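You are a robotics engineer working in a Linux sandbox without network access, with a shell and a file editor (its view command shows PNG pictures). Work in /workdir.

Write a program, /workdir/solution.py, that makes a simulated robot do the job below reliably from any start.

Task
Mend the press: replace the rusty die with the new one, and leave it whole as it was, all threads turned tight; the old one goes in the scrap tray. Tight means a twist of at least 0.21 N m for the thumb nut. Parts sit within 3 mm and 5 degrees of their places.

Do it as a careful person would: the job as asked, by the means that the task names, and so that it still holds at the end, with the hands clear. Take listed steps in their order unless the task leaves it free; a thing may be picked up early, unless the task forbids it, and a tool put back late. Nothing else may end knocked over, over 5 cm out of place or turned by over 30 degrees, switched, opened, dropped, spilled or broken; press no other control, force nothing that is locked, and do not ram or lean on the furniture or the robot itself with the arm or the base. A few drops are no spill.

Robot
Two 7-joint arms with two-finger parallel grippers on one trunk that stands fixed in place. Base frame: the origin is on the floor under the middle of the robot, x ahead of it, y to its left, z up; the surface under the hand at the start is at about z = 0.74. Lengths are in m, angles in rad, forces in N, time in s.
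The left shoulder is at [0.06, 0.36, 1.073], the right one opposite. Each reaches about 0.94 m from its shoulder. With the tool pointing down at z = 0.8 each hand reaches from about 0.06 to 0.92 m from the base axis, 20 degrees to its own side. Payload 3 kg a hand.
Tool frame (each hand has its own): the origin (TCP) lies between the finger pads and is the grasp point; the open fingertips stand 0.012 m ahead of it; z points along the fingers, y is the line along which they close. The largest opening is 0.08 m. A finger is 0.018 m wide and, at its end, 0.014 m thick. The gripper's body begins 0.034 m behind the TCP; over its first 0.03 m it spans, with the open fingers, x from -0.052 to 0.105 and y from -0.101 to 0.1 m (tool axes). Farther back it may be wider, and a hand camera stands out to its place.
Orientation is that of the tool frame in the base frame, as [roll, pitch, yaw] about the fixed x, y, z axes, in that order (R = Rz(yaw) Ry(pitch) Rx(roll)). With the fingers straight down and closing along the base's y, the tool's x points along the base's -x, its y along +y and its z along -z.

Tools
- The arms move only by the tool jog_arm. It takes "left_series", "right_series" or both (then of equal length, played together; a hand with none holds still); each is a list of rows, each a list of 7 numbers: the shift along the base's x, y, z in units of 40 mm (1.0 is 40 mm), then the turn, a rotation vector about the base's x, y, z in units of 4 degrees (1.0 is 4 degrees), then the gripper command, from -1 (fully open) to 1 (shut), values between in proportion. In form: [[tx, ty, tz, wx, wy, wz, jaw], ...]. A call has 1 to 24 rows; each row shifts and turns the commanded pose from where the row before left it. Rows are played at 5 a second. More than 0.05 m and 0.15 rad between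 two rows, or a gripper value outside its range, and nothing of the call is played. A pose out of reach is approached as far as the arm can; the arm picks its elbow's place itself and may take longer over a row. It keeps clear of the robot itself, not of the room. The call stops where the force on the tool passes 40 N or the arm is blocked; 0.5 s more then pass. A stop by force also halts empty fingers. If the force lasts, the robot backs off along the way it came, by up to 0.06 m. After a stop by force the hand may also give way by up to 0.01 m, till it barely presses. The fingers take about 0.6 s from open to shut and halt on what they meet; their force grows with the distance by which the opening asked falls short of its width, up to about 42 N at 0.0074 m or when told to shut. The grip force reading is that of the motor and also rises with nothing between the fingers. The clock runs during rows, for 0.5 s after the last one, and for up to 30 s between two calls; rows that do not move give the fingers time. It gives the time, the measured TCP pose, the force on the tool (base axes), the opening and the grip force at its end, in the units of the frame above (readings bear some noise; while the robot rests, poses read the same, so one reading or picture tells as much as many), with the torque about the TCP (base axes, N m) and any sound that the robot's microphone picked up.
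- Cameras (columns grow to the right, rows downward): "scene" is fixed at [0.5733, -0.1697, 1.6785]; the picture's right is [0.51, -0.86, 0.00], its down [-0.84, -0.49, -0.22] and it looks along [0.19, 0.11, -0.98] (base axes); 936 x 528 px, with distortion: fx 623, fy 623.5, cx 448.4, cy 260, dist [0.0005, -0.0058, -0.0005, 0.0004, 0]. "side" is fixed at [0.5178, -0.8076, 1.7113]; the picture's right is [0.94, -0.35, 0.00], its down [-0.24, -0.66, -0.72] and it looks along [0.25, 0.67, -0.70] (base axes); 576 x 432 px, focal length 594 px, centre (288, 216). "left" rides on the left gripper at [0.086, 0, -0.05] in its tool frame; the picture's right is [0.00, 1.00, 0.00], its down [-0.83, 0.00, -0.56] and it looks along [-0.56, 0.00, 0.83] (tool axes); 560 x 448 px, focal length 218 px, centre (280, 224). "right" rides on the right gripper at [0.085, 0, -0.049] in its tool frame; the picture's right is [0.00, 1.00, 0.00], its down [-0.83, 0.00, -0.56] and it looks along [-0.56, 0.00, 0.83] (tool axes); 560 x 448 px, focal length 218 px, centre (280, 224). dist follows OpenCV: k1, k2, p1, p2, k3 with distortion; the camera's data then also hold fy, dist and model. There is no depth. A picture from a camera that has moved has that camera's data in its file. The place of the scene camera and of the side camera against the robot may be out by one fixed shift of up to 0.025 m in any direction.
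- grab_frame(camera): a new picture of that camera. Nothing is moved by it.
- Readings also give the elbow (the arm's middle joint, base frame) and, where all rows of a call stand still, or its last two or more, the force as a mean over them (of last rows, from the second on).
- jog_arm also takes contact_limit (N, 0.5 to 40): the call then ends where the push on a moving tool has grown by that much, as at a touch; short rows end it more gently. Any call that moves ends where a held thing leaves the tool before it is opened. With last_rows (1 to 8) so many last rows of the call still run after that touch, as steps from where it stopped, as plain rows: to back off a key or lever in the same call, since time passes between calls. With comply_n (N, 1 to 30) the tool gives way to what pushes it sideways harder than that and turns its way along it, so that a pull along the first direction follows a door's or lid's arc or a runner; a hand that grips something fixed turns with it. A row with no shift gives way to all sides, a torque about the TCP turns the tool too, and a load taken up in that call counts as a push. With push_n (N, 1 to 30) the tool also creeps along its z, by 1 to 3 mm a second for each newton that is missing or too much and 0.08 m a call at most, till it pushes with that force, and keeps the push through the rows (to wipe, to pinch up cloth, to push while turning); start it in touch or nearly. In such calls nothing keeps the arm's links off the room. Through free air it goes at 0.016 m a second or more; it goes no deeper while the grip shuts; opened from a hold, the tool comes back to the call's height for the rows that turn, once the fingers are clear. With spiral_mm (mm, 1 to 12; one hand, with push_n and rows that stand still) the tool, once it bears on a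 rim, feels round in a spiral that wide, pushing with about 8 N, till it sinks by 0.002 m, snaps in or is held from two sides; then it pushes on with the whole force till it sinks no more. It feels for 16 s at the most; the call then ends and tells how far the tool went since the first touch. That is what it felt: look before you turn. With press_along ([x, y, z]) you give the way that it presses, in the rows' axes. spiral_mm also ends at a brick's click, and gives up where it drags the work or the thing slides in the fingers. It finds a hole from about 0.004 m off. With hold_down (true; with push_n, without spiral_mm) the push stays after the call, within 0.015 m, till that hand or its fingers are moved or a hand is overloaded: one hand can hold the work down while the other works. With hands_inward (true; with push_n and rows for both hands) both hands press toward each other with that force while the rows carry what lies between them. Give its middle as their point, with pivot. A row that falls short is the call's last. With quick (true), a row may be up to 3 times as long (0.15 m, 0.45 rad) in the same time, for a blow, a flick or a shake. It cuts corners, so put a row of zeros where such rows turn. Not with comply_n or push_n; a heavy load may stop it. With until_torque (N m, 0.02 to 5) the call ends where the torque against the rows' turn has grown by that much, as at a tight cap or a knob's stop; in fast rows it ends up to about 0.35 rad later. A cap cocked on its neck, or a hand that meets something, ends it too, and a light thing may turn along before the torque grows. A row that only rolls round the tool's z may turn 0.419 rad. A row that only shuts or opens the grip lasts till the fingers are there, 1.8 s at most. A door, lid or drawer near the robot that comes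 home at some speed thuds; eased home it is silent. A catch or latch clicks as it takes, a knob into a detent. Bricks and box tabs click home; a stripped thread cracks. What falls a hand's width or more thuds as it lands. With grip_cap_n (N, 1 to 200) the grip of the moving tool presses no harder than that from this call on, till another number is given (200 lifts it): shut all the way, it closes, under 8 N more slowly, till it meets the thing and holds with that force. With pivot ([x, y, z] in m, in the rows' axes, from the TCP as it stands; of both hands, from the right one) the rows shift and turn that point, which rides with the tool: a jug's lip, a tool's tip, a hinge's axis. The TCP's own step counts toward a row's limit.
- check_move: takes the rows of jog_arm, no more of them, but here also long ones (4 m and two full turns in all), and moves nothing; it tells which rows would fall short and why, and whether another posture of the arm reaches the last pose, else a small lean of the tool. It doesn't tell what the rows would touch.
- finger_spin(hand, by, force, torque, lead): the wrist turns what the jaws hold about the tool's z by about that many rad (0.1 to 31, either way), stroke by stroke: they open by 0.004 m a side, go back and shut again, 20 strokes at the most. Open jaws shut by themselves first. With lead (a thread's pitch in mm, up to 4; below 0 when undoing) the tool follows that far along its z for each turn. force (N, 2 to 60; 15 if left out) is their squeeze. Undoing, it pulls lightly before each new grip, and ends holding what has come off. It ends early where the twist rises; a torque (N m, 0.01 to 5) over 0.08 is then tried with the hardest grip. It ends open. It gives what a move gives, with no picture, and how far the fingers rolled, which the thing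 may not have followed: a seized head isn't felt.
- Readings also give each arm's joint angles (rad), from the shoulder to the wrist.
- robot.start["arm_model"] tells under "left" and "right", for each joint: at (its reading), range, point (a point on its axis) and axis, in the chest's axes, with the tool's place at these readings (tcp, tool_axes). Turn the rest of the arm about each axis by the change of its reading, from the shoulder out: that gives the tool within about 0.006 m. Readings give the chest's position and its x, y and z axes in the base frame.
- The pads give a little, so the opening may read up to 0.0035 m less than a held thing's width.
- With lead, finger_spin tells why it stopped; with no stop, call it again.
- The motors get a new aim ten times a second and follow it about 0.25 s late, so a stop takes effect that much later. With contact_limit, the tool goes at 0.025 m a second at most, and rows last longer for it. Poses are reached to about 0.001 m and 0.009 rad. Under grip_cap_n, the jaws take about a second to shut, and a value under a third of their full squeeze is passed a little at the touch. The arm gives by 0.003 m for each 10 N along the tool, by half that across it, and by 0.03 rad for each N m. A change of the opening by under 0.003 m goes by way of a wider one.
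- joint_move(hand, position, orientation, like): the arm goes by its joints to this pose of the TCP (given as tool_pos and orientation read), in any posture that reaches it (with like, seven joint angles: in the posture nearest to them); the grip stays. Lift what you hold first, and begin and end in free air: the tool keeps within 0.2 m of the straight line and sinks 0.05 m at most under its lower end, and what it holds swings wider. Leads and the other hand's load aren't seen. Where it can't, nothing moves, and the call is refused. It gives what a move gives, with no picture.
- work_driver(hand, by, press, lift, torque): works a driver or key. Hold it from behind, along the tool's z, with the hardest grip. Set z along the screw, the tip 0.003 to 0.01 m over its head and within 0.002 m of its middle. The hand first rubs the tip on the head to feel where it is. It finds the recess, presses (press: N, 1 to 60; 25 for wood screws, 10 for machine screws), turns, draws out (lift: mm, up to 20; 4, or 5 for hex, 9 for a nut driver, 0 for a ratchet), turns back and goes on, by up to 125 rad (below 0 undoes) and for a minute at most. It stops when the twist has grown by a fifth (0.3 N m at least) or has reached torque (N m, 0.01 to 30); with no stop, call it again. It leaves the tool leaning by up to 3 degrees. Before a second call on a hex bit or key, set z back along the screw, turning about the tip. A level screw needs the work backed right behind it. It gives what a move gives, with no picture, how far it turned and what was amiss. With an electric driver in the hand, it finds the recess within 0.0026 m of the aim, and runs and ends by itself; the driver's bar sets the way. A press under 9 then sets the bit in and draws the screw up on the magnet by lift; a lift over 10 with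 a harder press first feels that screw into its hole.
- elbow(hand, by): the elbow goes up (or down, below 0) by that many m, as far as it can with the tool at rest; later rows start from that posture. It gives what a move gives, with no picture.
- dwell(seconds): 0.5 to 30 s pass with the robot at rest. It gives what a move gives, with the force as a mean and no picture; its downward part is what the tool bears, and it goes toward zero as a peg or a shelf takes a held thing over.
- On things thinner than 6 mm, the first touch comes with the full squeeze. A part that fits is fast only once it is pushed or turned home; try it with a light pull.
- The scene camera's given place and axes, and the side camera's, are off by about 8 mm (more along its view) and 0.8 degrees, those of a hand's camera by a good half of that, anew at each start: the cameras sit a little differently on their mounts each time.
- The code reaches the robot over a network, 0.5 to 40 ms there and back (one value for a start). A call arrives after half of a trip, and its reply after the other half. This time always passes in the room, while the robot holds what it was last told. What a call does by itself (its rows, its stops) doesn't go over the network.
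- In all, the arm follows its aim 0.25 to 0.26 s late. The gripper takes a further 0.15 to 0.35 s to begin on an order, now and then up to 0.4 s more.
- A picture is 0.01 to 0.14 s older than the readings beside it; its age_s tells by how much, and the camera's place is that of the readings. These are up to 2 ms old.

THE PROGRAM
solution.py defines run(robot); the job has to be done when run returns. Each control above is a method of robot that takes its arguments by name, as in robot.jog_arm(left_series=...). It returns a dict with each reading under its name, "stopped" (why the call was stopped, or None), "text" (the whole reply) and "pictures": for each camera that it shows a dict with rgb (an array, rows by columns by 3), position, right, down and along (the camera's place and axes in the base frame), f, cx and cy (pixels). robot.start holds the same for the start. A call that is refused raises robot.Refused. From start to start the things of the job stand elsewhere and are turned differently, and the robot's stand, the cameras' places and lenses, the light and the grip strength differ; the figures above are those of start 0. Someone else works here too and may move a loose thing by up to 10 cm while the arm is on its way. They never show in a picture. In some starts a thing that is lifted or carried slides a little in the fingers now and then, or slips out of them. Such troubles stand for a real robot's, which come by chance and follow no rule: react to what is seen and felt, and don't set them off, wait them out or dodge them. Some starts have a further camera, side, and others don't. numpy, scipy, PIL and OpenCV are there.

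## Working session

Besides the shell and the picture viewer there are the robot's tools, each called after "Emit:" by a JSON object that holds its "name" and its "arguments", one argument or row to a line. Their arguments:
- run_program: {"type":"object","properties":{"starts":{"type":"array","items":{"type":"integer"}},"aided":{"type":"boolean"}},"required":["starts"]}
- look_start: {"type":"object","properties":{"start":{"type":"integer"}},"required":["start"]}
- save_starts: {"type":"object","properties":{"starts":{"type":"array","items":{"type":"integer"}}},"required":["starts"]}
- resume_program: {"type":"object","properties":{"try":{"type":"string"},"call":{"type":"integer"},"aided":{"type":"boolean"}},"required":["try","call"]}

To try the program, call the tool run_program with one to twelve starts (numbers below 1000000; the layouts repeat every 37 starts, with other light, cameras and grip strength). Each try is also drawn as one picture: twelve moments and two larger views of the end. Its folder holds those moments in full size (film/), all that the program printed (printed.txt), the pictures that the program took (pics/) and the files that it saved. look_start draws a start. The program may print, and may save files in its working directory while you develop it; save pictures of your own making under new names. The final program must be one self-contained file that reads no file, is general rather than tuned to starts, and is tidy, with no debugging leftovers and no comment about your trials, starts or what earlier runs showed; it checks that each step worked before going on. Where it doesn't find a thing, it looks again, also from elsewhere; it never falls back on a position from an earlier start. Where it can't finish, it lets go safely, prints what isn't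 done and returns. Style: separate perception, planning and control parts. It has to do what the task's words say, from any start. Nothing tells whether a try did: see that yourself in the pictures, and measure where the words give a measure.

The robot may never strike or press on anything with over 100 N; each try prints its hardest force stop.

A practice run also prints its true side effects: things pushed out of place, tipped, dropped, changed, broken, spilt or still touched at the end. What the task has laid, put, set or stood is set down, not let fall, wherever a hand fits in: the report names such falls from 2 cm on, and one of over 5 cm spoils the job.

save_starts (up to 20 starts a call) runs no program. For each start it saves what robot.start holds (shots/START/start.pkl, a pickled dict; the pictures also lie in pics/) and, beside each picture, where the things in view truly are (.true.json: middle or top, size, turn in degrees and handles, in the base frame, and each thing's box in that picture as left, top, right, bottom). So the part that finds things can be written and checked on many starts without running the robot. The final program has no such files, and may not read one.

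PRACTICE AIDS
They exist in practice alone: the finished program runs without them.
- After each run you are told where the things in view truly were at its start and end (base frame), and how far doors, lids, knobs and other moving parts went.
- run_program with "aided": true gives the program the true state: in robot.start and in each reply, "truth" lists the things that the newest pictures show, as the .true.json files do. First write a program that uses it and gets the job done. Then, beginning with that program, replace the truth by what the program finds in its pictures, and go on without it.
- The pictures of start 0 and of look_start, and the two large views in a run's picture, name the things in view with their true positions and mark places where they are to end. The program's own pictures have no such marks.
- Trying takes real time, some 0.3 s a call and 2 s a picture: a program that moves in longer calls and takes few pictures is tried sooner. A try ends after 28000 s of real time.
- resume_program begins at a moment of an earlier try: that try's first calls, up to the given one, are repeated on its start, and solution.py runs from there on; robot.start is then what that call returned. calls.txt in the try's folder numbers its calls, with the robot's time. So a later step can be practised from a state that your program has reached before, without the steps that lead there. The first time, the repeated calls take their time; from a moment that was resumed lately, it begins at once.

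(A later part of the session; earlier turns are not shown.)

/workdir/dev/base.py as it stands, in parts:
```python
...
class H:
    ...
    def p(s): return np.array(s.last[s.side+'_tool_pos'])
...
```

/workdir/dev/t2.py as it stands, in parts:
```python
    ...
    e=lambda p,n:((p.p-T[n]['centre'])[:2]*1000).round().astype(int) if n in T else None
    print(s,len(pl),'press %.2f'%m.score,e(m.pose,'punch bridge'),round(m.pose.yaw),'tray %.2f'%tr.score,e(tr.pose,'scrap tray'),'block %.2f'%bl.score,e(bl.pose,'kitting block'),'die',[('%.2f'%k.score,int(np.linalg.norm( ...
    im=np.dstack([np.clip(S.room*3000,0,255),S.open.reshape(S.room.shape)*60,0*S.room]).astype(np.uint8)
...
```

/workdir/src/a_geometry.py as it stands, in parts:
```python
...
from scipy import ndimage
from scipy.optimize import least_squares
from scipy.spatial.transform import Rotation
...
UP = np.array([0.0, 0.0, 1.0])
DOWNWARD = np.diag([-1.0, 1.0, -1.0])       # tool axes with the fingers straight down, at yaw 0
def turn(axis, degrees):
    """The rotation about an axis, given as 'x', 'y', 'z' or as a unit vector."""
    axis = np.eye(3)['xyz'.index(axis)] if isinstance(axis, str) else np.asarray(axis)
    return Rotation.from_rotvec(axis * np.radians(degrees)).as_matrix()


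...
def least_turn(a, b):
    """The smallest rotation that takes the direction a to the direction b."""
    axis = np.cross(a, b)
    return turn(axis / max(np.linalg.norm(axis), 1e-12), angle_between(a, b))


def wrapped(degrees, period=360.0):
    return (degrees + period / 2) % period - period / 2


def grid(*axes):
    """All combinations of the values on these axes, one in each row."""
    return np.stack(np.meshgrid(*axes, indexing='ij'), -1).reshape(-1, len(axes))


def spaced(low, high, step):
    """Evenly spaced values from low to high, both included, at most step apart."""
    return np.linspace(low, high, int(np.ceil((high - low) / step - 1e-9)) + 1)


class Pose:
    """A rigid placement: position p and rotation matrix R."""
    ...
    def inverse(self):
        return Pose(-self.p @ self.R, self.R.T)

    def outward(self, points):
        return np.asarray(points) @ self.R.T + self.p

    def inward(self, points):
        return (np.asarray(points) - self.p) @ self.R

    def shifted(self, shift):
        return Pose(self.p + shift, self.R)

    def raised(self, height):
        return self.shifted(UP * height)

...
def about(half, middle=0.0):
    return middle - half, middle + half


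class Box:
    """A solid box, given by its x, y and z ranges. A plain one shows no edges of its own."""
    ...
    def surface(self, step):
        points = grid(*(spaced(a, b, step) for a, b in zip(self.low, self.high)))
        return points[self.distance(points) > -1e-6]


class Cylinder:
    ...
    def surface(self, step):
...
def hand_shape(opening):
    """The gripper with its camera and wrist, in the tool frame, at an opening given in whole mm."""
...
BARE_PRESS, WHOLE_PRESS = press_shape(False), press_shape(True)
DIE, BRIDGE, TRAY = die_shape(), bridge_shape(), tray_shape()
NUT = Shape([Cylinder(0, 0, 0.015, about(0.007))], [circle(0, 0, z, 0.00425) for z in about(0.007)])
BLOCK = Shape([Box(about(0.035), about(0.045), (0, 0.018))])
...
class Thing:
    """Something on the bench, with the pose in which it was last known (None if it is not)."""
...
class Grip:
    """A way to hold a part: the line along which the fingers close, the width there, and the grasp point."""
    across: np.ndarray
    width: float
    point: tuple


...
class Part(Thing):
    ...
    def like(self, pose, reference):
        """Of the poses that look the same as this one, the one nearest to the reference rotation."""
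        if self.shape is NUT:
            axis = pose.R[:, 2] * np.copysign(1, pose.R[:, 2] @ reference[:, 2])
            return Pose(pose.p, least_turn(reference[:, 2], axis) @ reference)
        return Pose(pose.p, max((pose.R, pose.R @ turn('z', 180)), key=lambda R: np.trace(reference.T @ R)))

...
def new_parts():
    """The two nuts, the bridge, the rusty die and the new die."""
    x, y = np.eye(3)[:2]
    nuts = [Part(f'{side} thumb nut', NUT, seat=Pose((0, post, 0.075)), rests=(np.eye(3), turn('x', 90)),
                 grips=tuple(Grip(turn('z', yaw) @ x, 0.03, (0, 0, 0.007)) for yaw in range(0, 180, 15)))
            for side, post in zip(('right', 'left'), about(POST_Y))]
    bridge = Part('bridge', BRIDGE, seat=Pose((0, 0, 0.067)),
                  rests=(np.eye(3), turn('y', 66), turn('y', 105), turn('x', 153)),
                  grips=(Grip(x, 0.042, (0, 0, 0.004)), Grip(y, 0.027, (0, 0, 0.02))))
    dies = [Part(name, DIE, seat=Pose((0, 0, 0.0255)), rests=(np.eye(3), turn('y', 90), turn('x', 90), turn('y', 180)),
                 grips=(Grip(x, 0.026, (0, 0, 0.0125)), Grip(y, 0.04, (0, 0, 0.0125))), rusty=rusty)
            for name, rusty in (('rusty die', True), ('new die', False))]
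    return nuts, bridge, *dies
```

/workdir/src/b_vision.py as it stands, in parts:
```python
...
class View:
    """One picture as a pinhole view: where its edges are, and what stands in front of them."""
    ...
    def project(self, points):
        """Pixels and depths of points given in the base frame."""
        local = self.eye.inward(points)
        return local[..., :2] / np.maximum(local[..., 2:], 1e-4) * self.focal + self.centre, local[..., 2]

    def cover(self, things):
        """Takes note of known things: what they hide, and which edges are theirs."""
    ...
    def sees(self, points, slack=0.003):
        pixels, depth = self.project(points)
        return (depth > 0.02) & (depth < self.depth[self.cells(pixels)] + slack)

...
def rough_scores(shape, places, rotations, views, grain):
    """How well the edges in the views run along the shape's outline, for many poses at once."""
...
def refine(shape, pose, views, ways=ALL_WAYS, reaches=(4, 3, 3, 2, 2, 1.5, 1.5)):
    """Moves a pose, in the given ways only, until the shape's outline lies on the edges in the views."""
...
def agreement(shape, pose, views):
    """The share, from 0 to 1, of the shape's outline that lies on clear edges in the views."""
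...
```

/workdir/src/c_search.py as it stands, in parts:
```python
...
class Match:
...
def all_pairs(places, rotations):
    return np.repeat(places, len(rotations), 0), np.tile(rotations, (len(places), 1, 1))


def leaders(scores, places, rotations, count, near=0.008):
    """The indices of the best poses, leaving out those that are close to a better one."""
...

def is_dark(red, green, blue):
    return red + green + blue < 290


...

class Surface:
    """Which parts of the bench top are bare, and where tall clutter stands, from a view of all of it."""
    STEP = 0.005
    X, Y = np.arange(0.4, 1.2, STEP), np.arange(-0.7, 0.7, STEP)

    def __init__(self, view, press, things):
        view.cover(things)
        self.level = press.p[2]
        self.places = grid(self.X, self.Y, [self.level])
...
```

View /workdir/view/g.png

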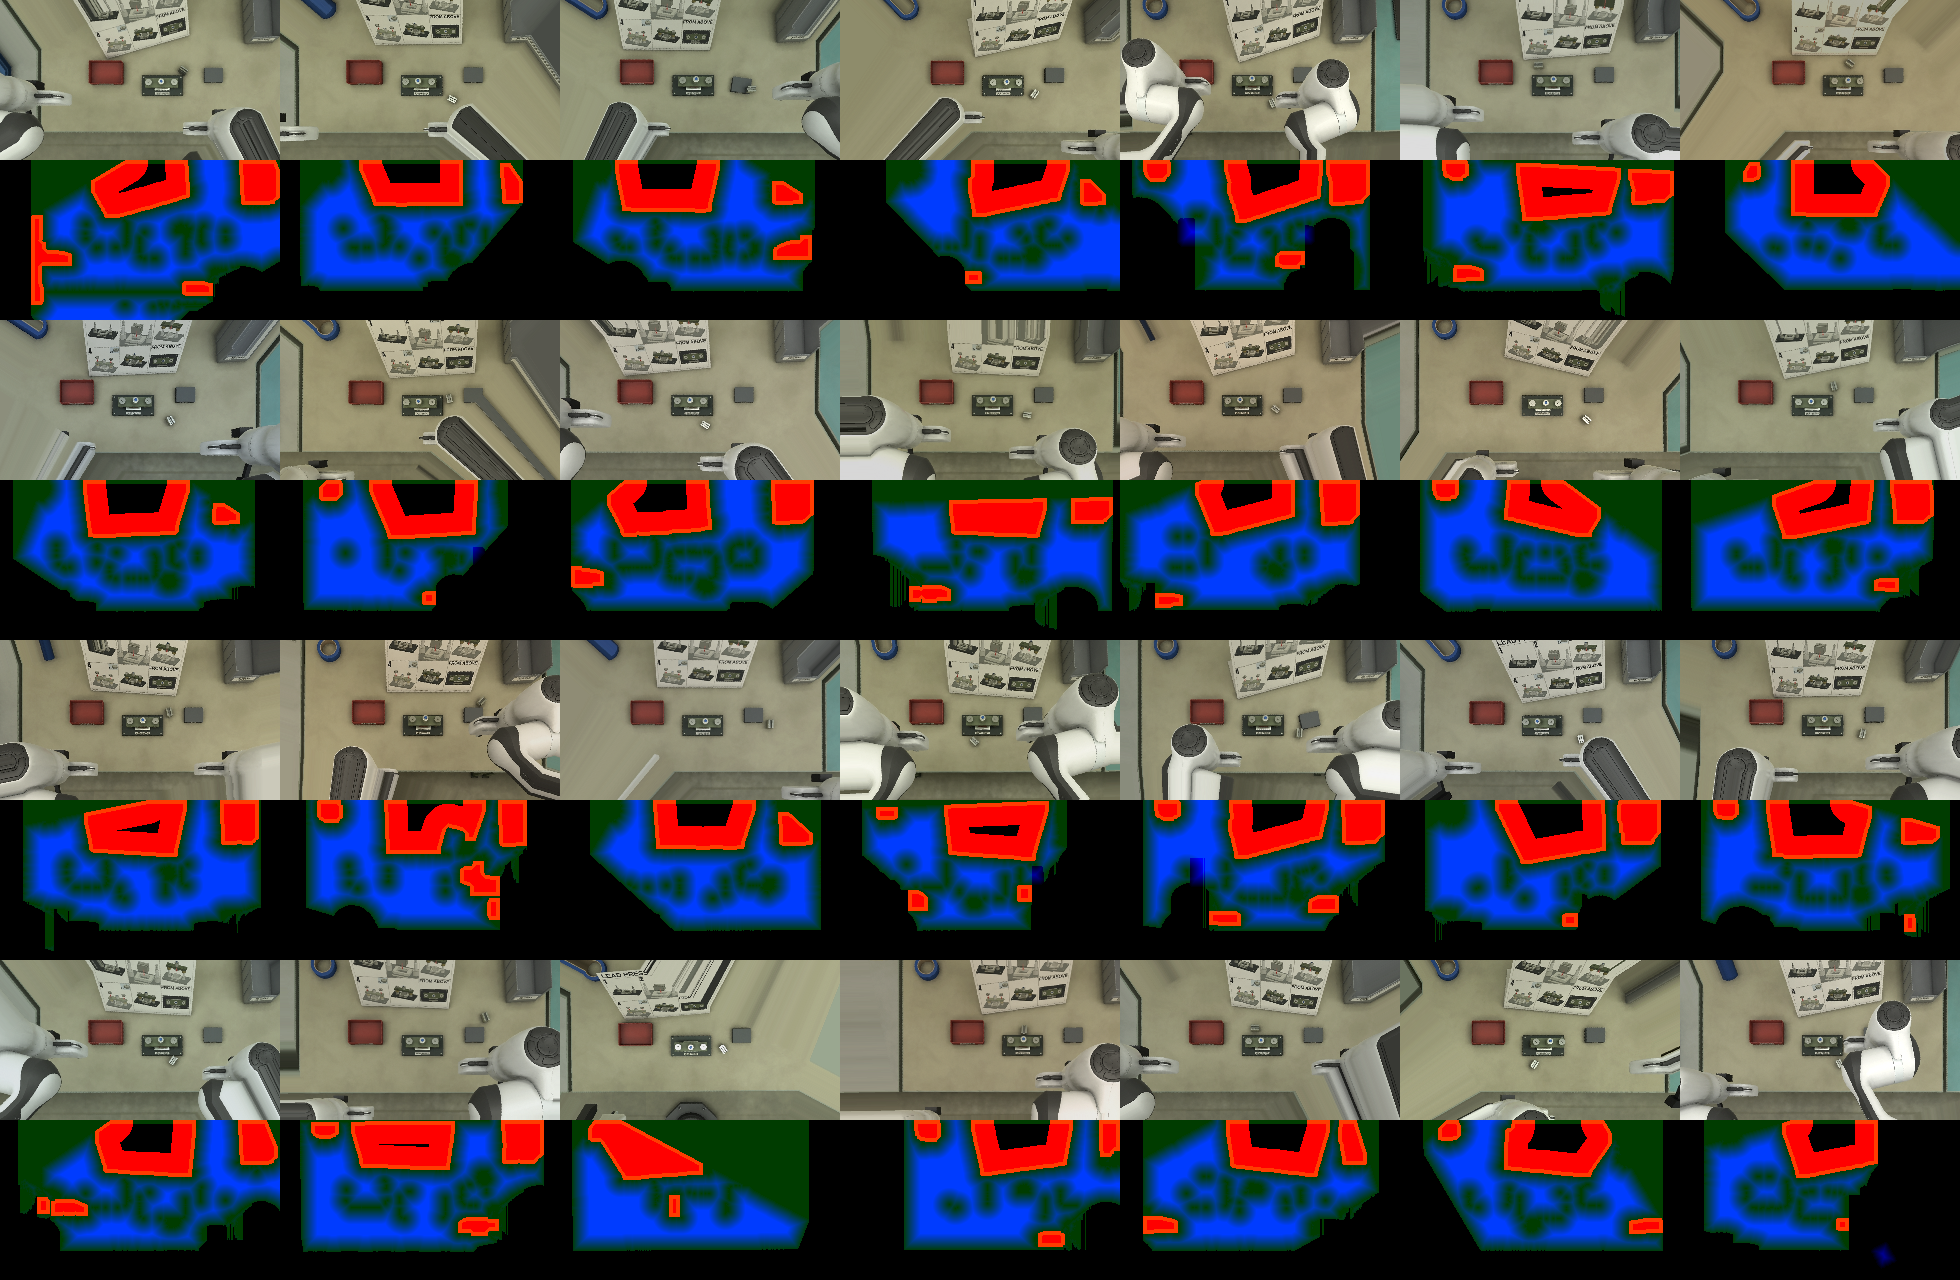

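```bash
cd /workdir/src && python3 - <<'E'
s=open('a_geometry.py').read()
s=s.replace('''    """A way to hold a part: the line along which the fingers close, the width there, and the grasp point."""
    across: np.ndarray
    width: float
    point: tuple
''','''    """A way to hold a part: the line along which the fingers close, the width there, the height in the part
    at which that line lies, and how far behind it the grasp point stays."""
    across: np.ndarray
    width: float
    height: float
    back: float
''')
s=s.replace("0.03, (0, 0, 0.007))","0.03, 0, 0.007)").replace("Grip(x, 0.042, (0, 0, 0.004)), Grip(y, 0.027, (0, 0, 0.02))","Grip(x, 0.042, -0.005, 0.009), Grip(y, 0.027, 0.018, 0.004)").replace("Grip(x, 0.026, (0, 0, 0.0125)), Grip(y, 0.04, (0, 0, 0.0125))","Grip(x, 0.026, 0, 0.0125), Grip(y, 0.04, 0, 0.0125)")
open('a_geometry.py','w').write(s)
s=open('c_search.py').read()
i=s.index('class Surface:')
s=s[:i]+'''def find_held(part, view, held):
    """The pose of a held part in the tool frame, sought round the one believed; it can slide along the pads."""
    tool = view.hand.pose
    view.cover([])
    slides = grid(spaced(-0.016, 0.016, 0.002), [0], spaced(-0.006, 0.016, 0.002))
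    pitches = Rotation.from_euler('y', spaced(-40, 40, 4)[:, None], degrees=True).as_matrix()
    places, rotations = all_pairs(tool.outward(held.p + slides), tool.R @ pitches @ held.R)
    scores = rough_scores(part.shape, places, rotations, [view], 0.0015)
    ways = np.kron(np.eye(2), tool.R)[:, [0, 2, 4]]
    starts = [tool @ held] + [Pose(places[k], rotations[k]) for k in leaders(scores, places, rotations, 4, 0.003)]
    poses = [refine(part.shape, start, [view], ways) for start in starts]
    best = max((Match(pose, agreement(part.shape, pose, [view])) for pose in poses), key=lambda match: match.score)
    return Match(part.like(tool.inverse() @ best.pose, held.R), best.score)


class Surface:
    """Which parts of the bench top are bare, and where tall clutter stands, from views of all of it."""
    STEP = 0.005
    X, Y = np.arange(0.4, 1.2, STEP), np.arange(-0.7, 0.7, STEP)

    def __init__(self, views, press, things):
        places = grid(self.X, self.Y, [press.p[2]])
        pictured, bare, known = np.any([self.read(view, places, press, things) for view in views], 0)
        known = ndimage.binary_dilation(known, iterations=3)
        on_bench = np.cumsum(bare, 0) > 0
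        tall = ndimage.binary_opening(on_bench & pictured & ~bare & ~known, np.ones((11, 11)))
        inside = ndimage.distance_transform_edt(tall).ravel() * self.STEP
        rim = (inside > 0) & (inside < 0.11)
        self.clutter = places[rim] + np.outer(2.2 * inside[rim], UP)
        self.room = ndimage.distance_transform_edt(bare | known) * self.STEP
        self.open = on_bench & ~ndimage.binary_erosion(tall, iterations=4)

    def read(self, view, places, press, things):
        """Which places a view shows, which of them as smooth bench top, and which are behind known things."""
        view.cover(things)
        cells = view.cells(view.project(places)[0])
        pictured = view.sees(places)
        known = ~pictured & view.sees(places, 0.03)
        strength = np.sqrt((view.slope[0] ** 2 + view.slope[1] ** 2).sum(-1))
        regions = ndimage.label(ndimage.binary_erosion(strength < 1.3 * view.faint))[0][cells] * pictured
        ring = (np.linalg.norm(places - press.p, axis=1) < 0.2) & (regions > 0)
        bare = np.zeros(len(places), bool)
        if ring.any():
            bare = regions == np.bincount(regions[ring]).argmax()
            ratio = np.log((view.rgb[cells] + 1) / np.median(view.rgb[cells][bare & ring] + 1, 0))
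            bare &= (np.ptp(ratio, axis=1) < 0.15) & (np.abs(ratio.mean(1)) < 0.45)
        return np.reshape([pictured, bare, known], (3, len(self.X), -1))

    def cells(self, points):
        cells = np.round((points[..., :2] - [self.X[0], self.Y[0]]) / self.STEP).astype(int)
        return tuple(np.moveaxis(np.clip(cells, 0, np.array(self.room.shape) - 1), -1, 0))

    def room_at(self, points):
        """How far the bench is bare round these points."""
        return self.room[self.cells(points)]

    def holds(self, places):
        """Which of these places are on the bench and outside the clutter."""
        return self.open[self.cells(places)]

'''
s=s.replace('''def is_dark(red, green, blue):
    return red + green + blue < 290''','''def is_dark(red, green, blue):
    return red + green + blue < 320''')
open('c_search.py','w').write(s)
E
cat > d_planning.py <<'E'

# ======================================================================================== planning

HAND_CAMERA = Pose((0.085, 0, -0.05), turn('y', -34) @ turn('z', 90))
FINGER_GAP = 0.012          # by how much the fingers stand wider than a part when they pass it


class Bench:
    """What is known of the bench and the things on it."""

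    def __init__(self):
        self.press, self.tray = Thing('press', BARE_PRESS), Thing('scrap tray', TRAY)
        self.block = Thing('kitting block', BLOCK)
        self.nuts, self.bridge, self.rusty_die, self.new_die = new_parts()
        self.surface = None

    @property
    def level(self):
        return self.press.pose.p[2]

    def things(self, *without):
        every = [self.press, self.tray, self.block, *self.nuts, self.bridge, self.rusty_die, self.new_die]
        return [thing for thing in every if thing.pose is not None and thing not in without]

    def seat(self, part):
        return self.press.pose @ part.seat

    def seated(self, part, slack=0.002):
        if part.pose is None:
            return False
        distance, angle = part.gap(part.pose, self.seat(part))
        return distance < slack and angle < 4

    def in_tray(self, part):
        return part.pose is not None and TRAY_INSIDE.distance(self.tray.pose.inward(part.pose.p)) < 0

    def clear_of_press(self, part):
        points = part.pose.outward(part.shape.surface(0.006))
        return np.any(np.abs(self.press.pose.inward(points)[:, :2]) > [0.058, 0.108], 1).all()

    def obstacles(self, *without):
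        clouds = [thing.pose.outward(thing.shape.surface(0.004)) for thing in self.things(*without)]
        return Obstacles(np.vstack(clouds + ([self.surface.clutter] if self.surface else [])), self.level)


TRAY_INSIDE = Box(about(0.045), about(0.07), (0, 0.032))


class Obstacles:
    """Points on everything that a hand or a carried part must not touch, and the height of the bench."""
    FAR = 0.03

    def __init__(self, points, level):
        self.points, self.level = points[points[:, 2] > level + 0.003], level

    def gap(self, solids, pose, floor=True):
        """The least distance, up to FAR, between these solids in a pose and the obstacles."""
        low, high = np.min([s.low for s in solids], 0), np.max([s.high for s in solids], 0)
        local = pose.inward(self.points)
        local = local[((local > low - self.FAR) & (local < high + self.FAR)).all(1)]
        gap = min([self.FAR] + [solid.distance(local).min() for solid in solids if len(local)])
        if floor:
            lowest = min(np.minimum(s.low * pose.R[2], s.high * pose.R[2]).sum() for s in solids)
            gap = min(gap, pose.p[2] + lowest - self.level)
        return gap

    def hand_gap(self, tool, opening):
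        """The room round the hand; the fingertips, which work close to the bench, only have to miss that."""
        solids = hand_shape(round(opening * 1000)).solids
        tips = tool.outward(grid(about(0.009), about(opening / 2 + 0.014), [0.012]))
        if tips[:, 2].min() < self.level + 0.001:
            return -1.0
        return min(self.gap(solids[:6], tool, floor=False), self.gap(solids[6:], tool) - 0.002)


class Reach:
    """Where one arm can put its tool, and how the tool gets from one pose to another within the wrist's range."""
    SHOULDER_TO_WRIST, WRIST_BEHIND, WRIST_ASIDE, HALF_ROLL = 0.714, 0.207, 0.088, 142

    def __init__(self, side):
        self.side, self.sign = side, 1 if side == 'left' else -1
        self.shoulder = np.array([0.06, 0.36 * self.sign, 1.073])
        self.home = Pose((0.42, 0.48 * self.sign, 1.03), DOWNWARD)

    def spare(self, tool):
        """How much farther the arm could stretch."""
        way = tool.p - self.WRIST_BEHIND * tool.R[:, 2] - self.shoulder
        along = way @ tool.R[:, 2]
        return self.SHOULDER_TO_WRIST - np.hypot(along, np.sqrt(way @ way - along ** 2) - self.WRIST_ASIDE)

    def middle_yaw(self, place):
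        """The tool's yaw with the wrist in the middle of its range."""
        way = place - self.shoulder
        return np.degrees(np.arctan2(way[1], way[0])) - 45 * self.sign

    def attitude(self, tool):
        """The tool's lean, as a level rotation vector, and its yaw, counted within the wrist's range."""
        lean = least_turn(-UP, tool.R[:, 2])
        middle = self.middle_yaw(tool.p)
        yaw = middle + wrapped(Pose(R=lean.T @ tool.R @ DOWNWARD).yaw - middle)
        return np.r_[Rotation.from_matrix(lean).as_rotvec(degrees=True)[:2], yaw]

    def allows(self, tool):
        return self.spare(tool) > 0 and abs(self.attitude(tool)[2] - self.middle_yaw(tool.p)) < self.HALF_ROLL

    def between(self, start, goal, step, angle):
        """Poses along the way, the goal included, at most a step and an angle apart."""
        a, b = self.attitude(start), self.attitude(goal)
        count = int(max(np.linalg.norm(goal.p - start.p) / step, np.linalg.norm(b - a) / angle)) + 1
        poses = []
        for share in np.arange(1, count + 1) / count:
            x, y, yaw = a + share * (b - a)
            lean = Rotation.from_rotvec([x, y, 0], degrees=True).as_matrix()
            poses.append(Pose(start.p + share * (goal.p - start.p), lean @ turn('z', yaw) @ DOWNWARD))
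        return poses

    def effort(self, start, goal):
        """Roughly the seconds that the way takes."""
        return max(np.linalg.norm(goal.p - start.p) / 0.15,
                   np.linalg.norm(self.attitude(goal) - self.attitude(start)) / 40)


def tool_at(place, yaw, pitch=0.0):
    """A tool pose; with a pitch above 0 the camera is on the low side."""
    return Pose(place, turn('z', yaw) @ DOWNWARD @ turn('y', -pitch))


def route(reach, start, goal, obstacles, opening, load=None):
    """The corners of the lowest way, up, across and down, on which the hand and its load (shape, pose) stay clear."""
    def clear(tool):
        if load is None:
            return obstacles.hand_gap(tool, opening) > 0.015
        return obstacles.hand_gap(tool, opening) > 0.008 and obstacles.gap(load[0].solids, tool @ load[1]) > 0.01

    lowest = obstacles.level + 0.055 + (0 if load is None else load[1].p[2] - load[0].low[2] - 0.012)
    for height in np.arange(lowest, lowest + 0.2, 0.01):
        rise, fall = (end.raised(max(0, height - end.p[2])) for end in (start, goal))
        if all(clear(tool) for tool in [rise] + reach.between(rise, fall, 0.015, 8)):
            break
    return [rise, fall, goal]


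def viewpoint(target, distance, yaw, pitch):
    """The tool pose from which the hand's camera has the target in the middle of its picture."""
    R = tool_at(target, yaw, pitch).R
    return Pose(target - R @ HAND_CAMERA.outward(UP * distance), R)


def viewpoints(reach, start, target, count, distances, pitches, obstacles, blockers=()):
    """Tool poses that show a target from well-spread directions, close by, and in an order that is quick to visit."""
    options = []
    for yaw, pitch in itertools.product(reach.middle_yaw(target) + np.arange(-135, 136, 15), pitches):
        for distance in distances:
            tool = viewpoint(target, distance, yaw, pitch)
            if reach.allows(tool) and obstacles.hand_gap(tool, 0.08) > 0.015:
                sight = np.linspace(target, tool.outward(HAND_CAMERA.p), 40)[5:]
                hidden = any(thing.shape.distance(thing.pose.inward(sight)).min() < 0.008 for thing in blockers)
                options.append((tool, 6 * distance + hidden))
                break
    chosen = []
    while options and len(chosen) < count:
        def cost(option):
            tool, penalty = option
            spread = min([np.linalg.norm(tool.R - other.R) + np.linalg.norm(tool.R[:, 2] - other.R[:, 2])
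                          for other in chosen], default=0)
            return penalty + 0.08 * reach.effort(chosen[-1] if chosen else start, tool) - min(spread, 0.55 * count + 0.4)
        best = min(options, key=cost)
        options.remove(best)
        chosen.append(best[0])
    tours = (chosen, *(sorted(chosen, key=lambda tool: way * reach.attitude(tool)[2]) for way in (1, -1)))
    return min(tours, key=lambda tour: sum(map(reach.effort, [start] + tour, tour)))


@dataclass
class Grasp:
    """Which arm takes a part by which grip, with the tool's pose given in the part's frame."""
    reach: Reach
    grip: Grip
    tool: Pose

    @property
    def opening(self):
        return self.grip.width + FINGER_GAP

    def way_in(self, pose):
        """The direction from the grasp back to where the fingers come from."""
        across = (pose.R @ self.tool.R)[:, 1]
        way = UP - across * across[2]
        return way / np.linalg.norm(way)

    def room(self, pose, obstacles):
        tool = pose @ self.tool
        if not self.reach.allows(tool):
            return -1.0
        room = obstacles.hand_gap(tool, self.opening)
        for back in (0.015, 0.03, 0.05) if room > 0 else ():
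            room = min(room, obstacles.hand_gap(tool.shifted(self.way_in(pose) * back), self.opening))
        return room


def square_grasps(part, reach):
    """The grasps from straight above with which the part is taken out of the press and put into it."""
    grasps = []
    for grip in part.grips if part.shape is NUT else part.grips[:1]:
        for across in (grip.across, -grip.across):
            R = np.column_stack([np.cross(across, -UP), across, -UP])
            toward_camera = 0.004 if part.shape is DIE else 0.0      # keeps the back of the hand off the stud
            grasps.append(Grasp(reach, grip, Pose(UP * (grip.height + grip.back) + R[:, 0] * toward_camera, R)))
    return grasps


def best_square_grasp(part, reach, start, obstacles):
    """The square grasp of an upright part with the most room and the least turning, if there is one."""
    if part.pose.tilt > 5:
        return None
    rooms = [(grasp, grasp.room(part.pose, obstacles)) for grasp in square_grasps(part, reach)]
    return max((option for option in rooms if option[1] > 0.004), default=(None,),
               key=lambda option: min(option[1], 0.015) - 0.002 * reach.effort(start, part.pose @ option[0].tool))[0]


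PITCH_RANGE = (-45, 20)     # how far the tool can pitch close to the bench


def any_grasps(part, reaches):
    """All grasps of a part as it lies, with a cost that grows with their lean, their skew and the tilt they leave."""
    options = []
    for rank, grip in enumerate(part.grips):
        level = part.pose.R @ grip.across
        if abs(level[2]) > 0.6:
            continue
        for across, pitch, twist, roll in itertools.product((level, -level), range(-50, 31, 5), (0, -15, 15),
                                                            (0, -12, 12, -22, 22)):
            side = np.cross(across, -UP) / np.linalg.norm(np.cross(across, UP))
            square = np.column_stack([side, across, np.cross(side, across)]) @ turn('y', -pitch)
            up = square.T @ part.like(part.pose, square @ DOWNWARD).R[:, 2]
            righting = np.degrees(np.arctan2(-up[0], -up[2]))
            left = abs(righting - np.clip(righting, *PITCH_RANGE)) + 2 * abs(np.degrees(np.arcsin(up[1])))
            R = square @ turn('x', roll) @ turn('z', twist)
            cost = (0.3 * abs(pitch) + 1.2 * abs(twist) + 1.5 * abs(roll) + 1.5 * left
                    + (0 if part.shape is NUT else 4 * rank))
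            for share, aside in ((1, 0), (0.5, 0), (1, 0.006), (1, -0.006)):
                place = part.pose.outward(UP * grip.height) - R[:, 2] * grip.back * share + R[:, 0] * aside
                options += [(cost + 10 * (1 - share) + 2000 * abs(aside), reach, grip, Pose(place, R))
                            for reach in reaches]
    return sorted(options, key=lambda option: option[0])


def best_any_grasp(part, reaches, obstacles, tried):
    """The cheapest grasp that has room and differs from those tried in vain; the first arm is preferred."""
    best, lowest = None, np.inf
    own = Obstacles(part.pose.outward(part.shape.surface(0.003)), -1.0)
    for cost, reach, grip, tool in any_grasps(part, reaches):
        if cost >= lowest:
            break
        if reach.spare(tool) < 0 or any(np.linalg.norm(tool.R - other.R) < 0.35
                                        and np.linalg.norm(tool.p - other.p) < 0.02 for other in tried):
            continue
        grasp = Grasp(reach, grip, part.pose.inverse() @ tool)
        room = grasp.room(part.pose, obstacles)
        cost += 1500 * max(0, 0.015 - room) + 500 * max(0, 0.01 - reach.spare(tool)) + 3 * reaches.index(reach)
        if room > 0.001 and cost < lowest and own.hand_gap(tool, grasp.opening) > 0:
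            best, lowest = grasp, cost
    return best


def free_spots(part, bench, reaches, aim, avoided):
    """Places on the bare bench for a part, within reach of all these arms: roomy ones close to the aim first."""
    places = grid(bench.press.pose.p[0] + np.arange(-0.17, 0.05, 0.01), np.arange(-0.55, 0.55, 0.01), [bench.level])
    half = part.shape.high[:2]
    footprint = places[:, None] + np.outer(spaced(-1, 1, 0.5) * (half[1] - half[0]), bench.press.pose.R[:, 1])
    taken = np.vstack([bench.obstacles(part).points, *avoided])[:, :2]
    room = np.minimum(cKDTree(taken).query(footprint[..., :2])[0], bench.surface.room_at(footprint)).min(1) - half[0]
    costs = np.linalg.norm(places[:, :2] - aim[:2], axis=1) - 6 * np.minimum(room, 0.055)
    return [places[k] for k in np.argsort(costs) if room[k] > 0.02
            and all(reach.spare(Pose(places[k], DOWNWARD)) > 0.015 for reach in reaches)][:40:4]


def placing(part, held, reach, start, spots, obstacles, opening, most_tilt):
    """The tool pose that stands the held part on one of the spots, as upright as the hand's room and reach allow."""
    up = part.like(held, DOWNWARD).R[:, 2]
    righting = np.degrees(np.arctan2(-up[0], -up[2]))
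    pitches = [righting] * bool(abs(righting) < 50) + list(range(-50, 31, 5))
    own_yaw = reach.attitude(start)[2] - wrapped((start @ held).yaw, 180) * (part.shape is BRIDGE)
    options = [(3 * abs(wrapped(pitch - righting)) + 0.1 * abs(yaw) * (1 + 4 * (part.shape is BRIDGE)) + 3 * rank,
                spot, own_yaw + yaw, pitch) for rank, spot in enumerate(spots) for yaw in range(-180, 180, 20)
               for pitch in pitches if abs(wrapped(pitch - righting)) < most_tilt]
    for _, spot, yaw, pitch in sorted(options, key=lambda option: option[0]):
        R = tool_at(spot, yaw, pitch).R @ held.R
        pose = Pose(spot - UP * (part.shape.surface(0.003) @ R[2]).min(), R)
        tool = pose @ held.inverse()
        if (reach.allows(tool) and obstacles.hand_gap(tool, opening) > 0.005
                and obstacles.gap(part.shape.solids, pose.raised(0.008), floor=False) > 0.006):
            return tool
    return None

E
cat > e_control.py <<'E'

# ========================================================================================= control

class Trouble(Exception):
    """A step did not go as planned; it can be tried again after a new look."""


class Stuck(Exception):
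    """The job cannot be taken any further."""


class Body:
    """The robot with its latest readings, and how its cameras sit on their mounts."""

    def __init__(self, robot):
        self.robot, self.readings = robot, robot.start
        self.mounts = {camera: Pose() for camera in ('left', 'right', 'scene', 'side')}

    def command(self, name, **arguments):
        try:
            self.readings = getattr(self.robot, name)(**arguments)
        except self.robot.Refused as refusal:
            raise Trouble(f'a move was refused: {refusal}') from refusal
        return self.readings['stopped']

    def view(self, camera, hand=None):
        """A new picture of a camera, or None if there is no such camera."""
        try:
            return View(self.robot.grab_frame(camera=camera)['pictures'][camera], self.mounts[camera], hand)
        except self.robot.Refused:
            return None


class Arm:
    """One arm: straight moves, touches, turns about the tool's axis, the fingers, and what they hold."""
    ROW_SHIFT, ROW_TURN, MOST_ROWS = 0.04, 4.0, 24

    def __init__(self, body, side):
        self.body, self.side, self.reach = body, side, Reach(side)
        self.asked = 0.08           # the opening asked of the fingers
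        self.part = None            # the part in the fingers,
        self.held = None            # its pose in the tool frame,
        self.width = None           # and the opening read when it was gripped

    def reading(self, name):
        return np.array(self.body.readings[f'{self.side}_{name}'])

    @property
    def tool(self):
        return Pose(self.reading('tool_pos'), Rotation.from_euler('xyz', self.reading('orientation')).as_matrix())

    @property
    def yaw(self):
        return self.reach.attitude(self.tool)[2]

    @property
    def opening(self):
        return float(self.reading('opening'))

    def view(self):
        return self.body.view(self.side, Thing('hand', hand_shape(round(self.opening * 1000)), self.tool))

    def row(self, shift=(0, 0, 0), degrees=(0, 0, 0)):
        jaw = np.clip(1 - self.asked / 0.04, -1, 1)
        return [float(value) for value in (*np.divide(shift, self.ROW_SHIFT), *np.divide(degrees, self.ROW_TURN), jaw)]

    def play(self, rows, **options):
        """Plays rows and tells whether something stopped them; raises Trouble if the held part is lost."""
        stopped = None
        for first in range(0, len(rows), self.MOST_ROWS):
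            series = {f'{self.side}_series': rows[first:first + self.MOST_ROWS]}
            stopped = self.body.command('jog_arm', **series, **options)
            if stopped:
                break
        if self.part and stopped and 'contact_limit' not in options:
            self.body.command('dwell', seconds=1.0)
        if self.part and self.opening < self.width - 0.008:
            part = self.let_go()
            raise Trouble(f'the {part.name} slipped out of the fingers')
        return bool(stopped)

    def rows_through(self, corners, step):
        rows, last = [], self.tool
        for corner in corners:
            if corner is corners[-1] or self.reach.effort(last, corner) > 0.01:
                rows += [self.row()] * bool(rows)
                for tool in self.reach.between(last, corner, step, 8):
                    rows.append(self.row(tool.p - last.p, Rotation.from_matrix(tool.R @ last.R.T).as_rotvec(True)))
                    last = tool
        return rows

    def move(self, *corners, step=None):
        """Goes straight from corner to corner through free air."""
        if self.play(self.rows_through(corners, step or (0.025 if self.part else 0.04))):
            raise Trouble(f'the {self.side} arm was stopped on its way')

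    def settle(self, goal):
        """Makes up for what the tool is short of a goal close by."""
        for _ in range(3):
            tool = self.tool
            if np.linalg.norm(tool.p - goal.p) < 0.0005 and np.linalg.norm(tool.R - goal.R) < 0.009:
                return
            self.move(goal, step=0.015)
        if np.linalg.norm(self.tool.p - goal.p) > 0.004:
            raise Trouble(f'the {self.side} arm does not reach its goal')

    def feel(self, goal, limit):
        """Goes slowly toward a goal and tells whether it touched something on the way."""
        return self.play(self.rows_through([goal], 0.004), contact_limit=limit)

    def roll(self, degrees, rise=0.0, per_row=23.5, **options):
        """Turns the upright tool about its axis, anticlockwise seen from above, and tells whether it was stopped."""
        count = int(np.ceil(max(abs(degrees), 1) / per_row))
        return self.play([self.row(UP * rise / count, UP * degrees / count)] * count, **options)

    def push(self, force, spiral_mm=None):
        """Pushes along the tool, giving way to the sides or feeling round in a spiral."""
        if spiral_mm:
            self.play([self.row()] * 3, push_n=force, spiral_mm=spiral_mm)
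        else:
            self.play([self.row()] * 12, push_n=force, comply_n=2)

    def spread(self, opening):
        self.asked = opening
        self.play([self.row()])

    def squeeze(self, force, width):
        """Shuts the fingers and checks that they meet something of this width."""
        self.asked = 0.0
        self.play([self.row()], grip_cap_n=force)
        if not -0.0055 < self.opening - width < 0.003:
            self.play([self.row()] * 3)
        if not -0.0055 < self.opening - width < 0.003:
            found = self.opening
            self.spread(max(found, width) + FINGER_GAP)
            raise Trouble(f'the fingers shut to {found * 1000:.0f} mm, not to {width * 1000:.0f} mm')

    def take(self, part, grip, pose):
        """Notes that the fingers hold a part that lay in this pose; they have drawn it square and to their middle."""
        held = self.tool.inverse() @ pose
        across = held.R @ grip.across
        R = least_turn(across, np.copysign(np.eye(3)[1], across[1]) * [0, 1, 0]) @ held.R
        middle = held.outward(UP * grip.height) * [1, 0, 1]
        self.part, self.held, self.width = part, Pose(middle - R[:, 2] * grip.height, R), self.opening
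        part.pose = None

    def let_go(self):
        """Notes that the fingers no longer hold their part, and where they left it."""
        part, self.part = self.part, None
        part.pose = self.tool @ self.held
        return part

    def release(self):
        self.let_go()
        self.spread(self.width + FINGER_GAP + 0.002)

E
sed -i 's/^from scipy.optimize import least_squares$/from scipy.optimize import least_squares\nfrom scipy.spatial import cKDTree/' a_geometry.py; cat /workdir/runs/013_start1/printed.txt | head -30; grep -n "Refused" -r /workdir/dev/*.py | head
```

```text
grip t 8.6 p [ 0.768  -0.073   0.8216] rv [ 0.07  0.25 90.39] F [1.8, 1.4, -0.5] T [0.09, -0.17, 0.0] open 0.0295 ff 35.5 stop 
[-90.0]
92.2 [-88.0] [0.0, 0.03, -0.07, 0.0] mean -0.01 0.0295 35.4
94.0 [-86.0] [0.01, 0.02, 0.02, -0.02] mean 0.01 0.0295 35.4
96.3 [-84.0] [0.03, -0.02, -0.05, 0.03] mean -0.00 0.0295 34.6
98.1 [-82.0] [-0.05, 0.03, 0.0, 0.04] mean 0.00 0.0295 36.0
100.1 [-80.0] [0.0, 0.01, -0.02, -0.02] mean -0.01 0.0295 34.5
102.3 [-78.0] [0.02, -0.02, 0.01, -0.01] mean 0.00 0.0295 34.6
104.2 [-76.0] [-0.02, 0.01, 0.01, -0.02] mean -0.01 0.0295 35.3
106.2 [-74.0] [0.02, 0.0, -0.01, -0.03] mean -0.00 0.0295 34.8
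108.0 [-72.0] [0.01, -0.02, 0.01, -0.03] mean -0.01 0.0295 35.0
110.3 [-70.0] [0.01, -0.01, 0.03, 0.0] mean 0.01 0.0295 35.8
112.1 [-68.0] [0.0, 0.0, -0.01, 0.0] mean -0.00 0.0295 35.1
114.3 [-66.0] [-0.04, 0.01, 0.01, -0.01] mean -0.01 0.0295 34.7
116.2 [-64.0] [-0.04, -0.02, 0.02, 0.02] mean -0.00 0.0295 35.2
118.1 [-62.0] [0.0, 0.03, 0.01, 0.01] mean 0.01 0.0295 34.7
120.2 [-60.0] [-0.01, 0.01, 0.01, -0.02] mean -0.00 0.0295 35.0
122.4 [-58.0] [0.02, 0.06, 0.01, 0.03] mean 0.03 0.0295 34.5
tighten
120.2 [-60.0] [-0.01, 0.02, 0.0, -0.02] mean -0.00 0.0295 35.4
118.5 [-62.0] [-0.01, 0.01, 0.03, 0.01] mean 0.01 0.0295 35.0
116.3 [-64.0] [0.02, 0.02, -0.02, -0.04] mean -0.01 0.0295 35.1
114.2 [-66.0] [0.03, -0.02, 0.02, -0.02] mean 0.00 0.0295 35.2
112.3 [-68.0] [0.04, -0.06, 0.04, 0.04] mean 0.02 0.0295 34.5
110.4 [-70.0] [-0.03, -0.01, 0.03, 0.01] mean -0.00 0.0295 34.7
108.3 [-72.0] [0.03, 0.01, 0.03, 0.02] mean 0.02 0.0295 34.7
106.1 [-74.0] [-0.02, 0.02, 0.04, 0.01] mean 0.01 0.0295 35.2
104.1 [-77.0] [0.03, -0.02, -0.01, 0.04] mean 0.01 0.0295 35.0
102.2 [-78.0] [-0.01, -0.04, -0.02, 0.0] mean -0.02 0.0295 35.2
100.4 [-80.0] [-0.02, -0.06, -0.02, -0.05] mean -0.04 0.0295 34.3
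```

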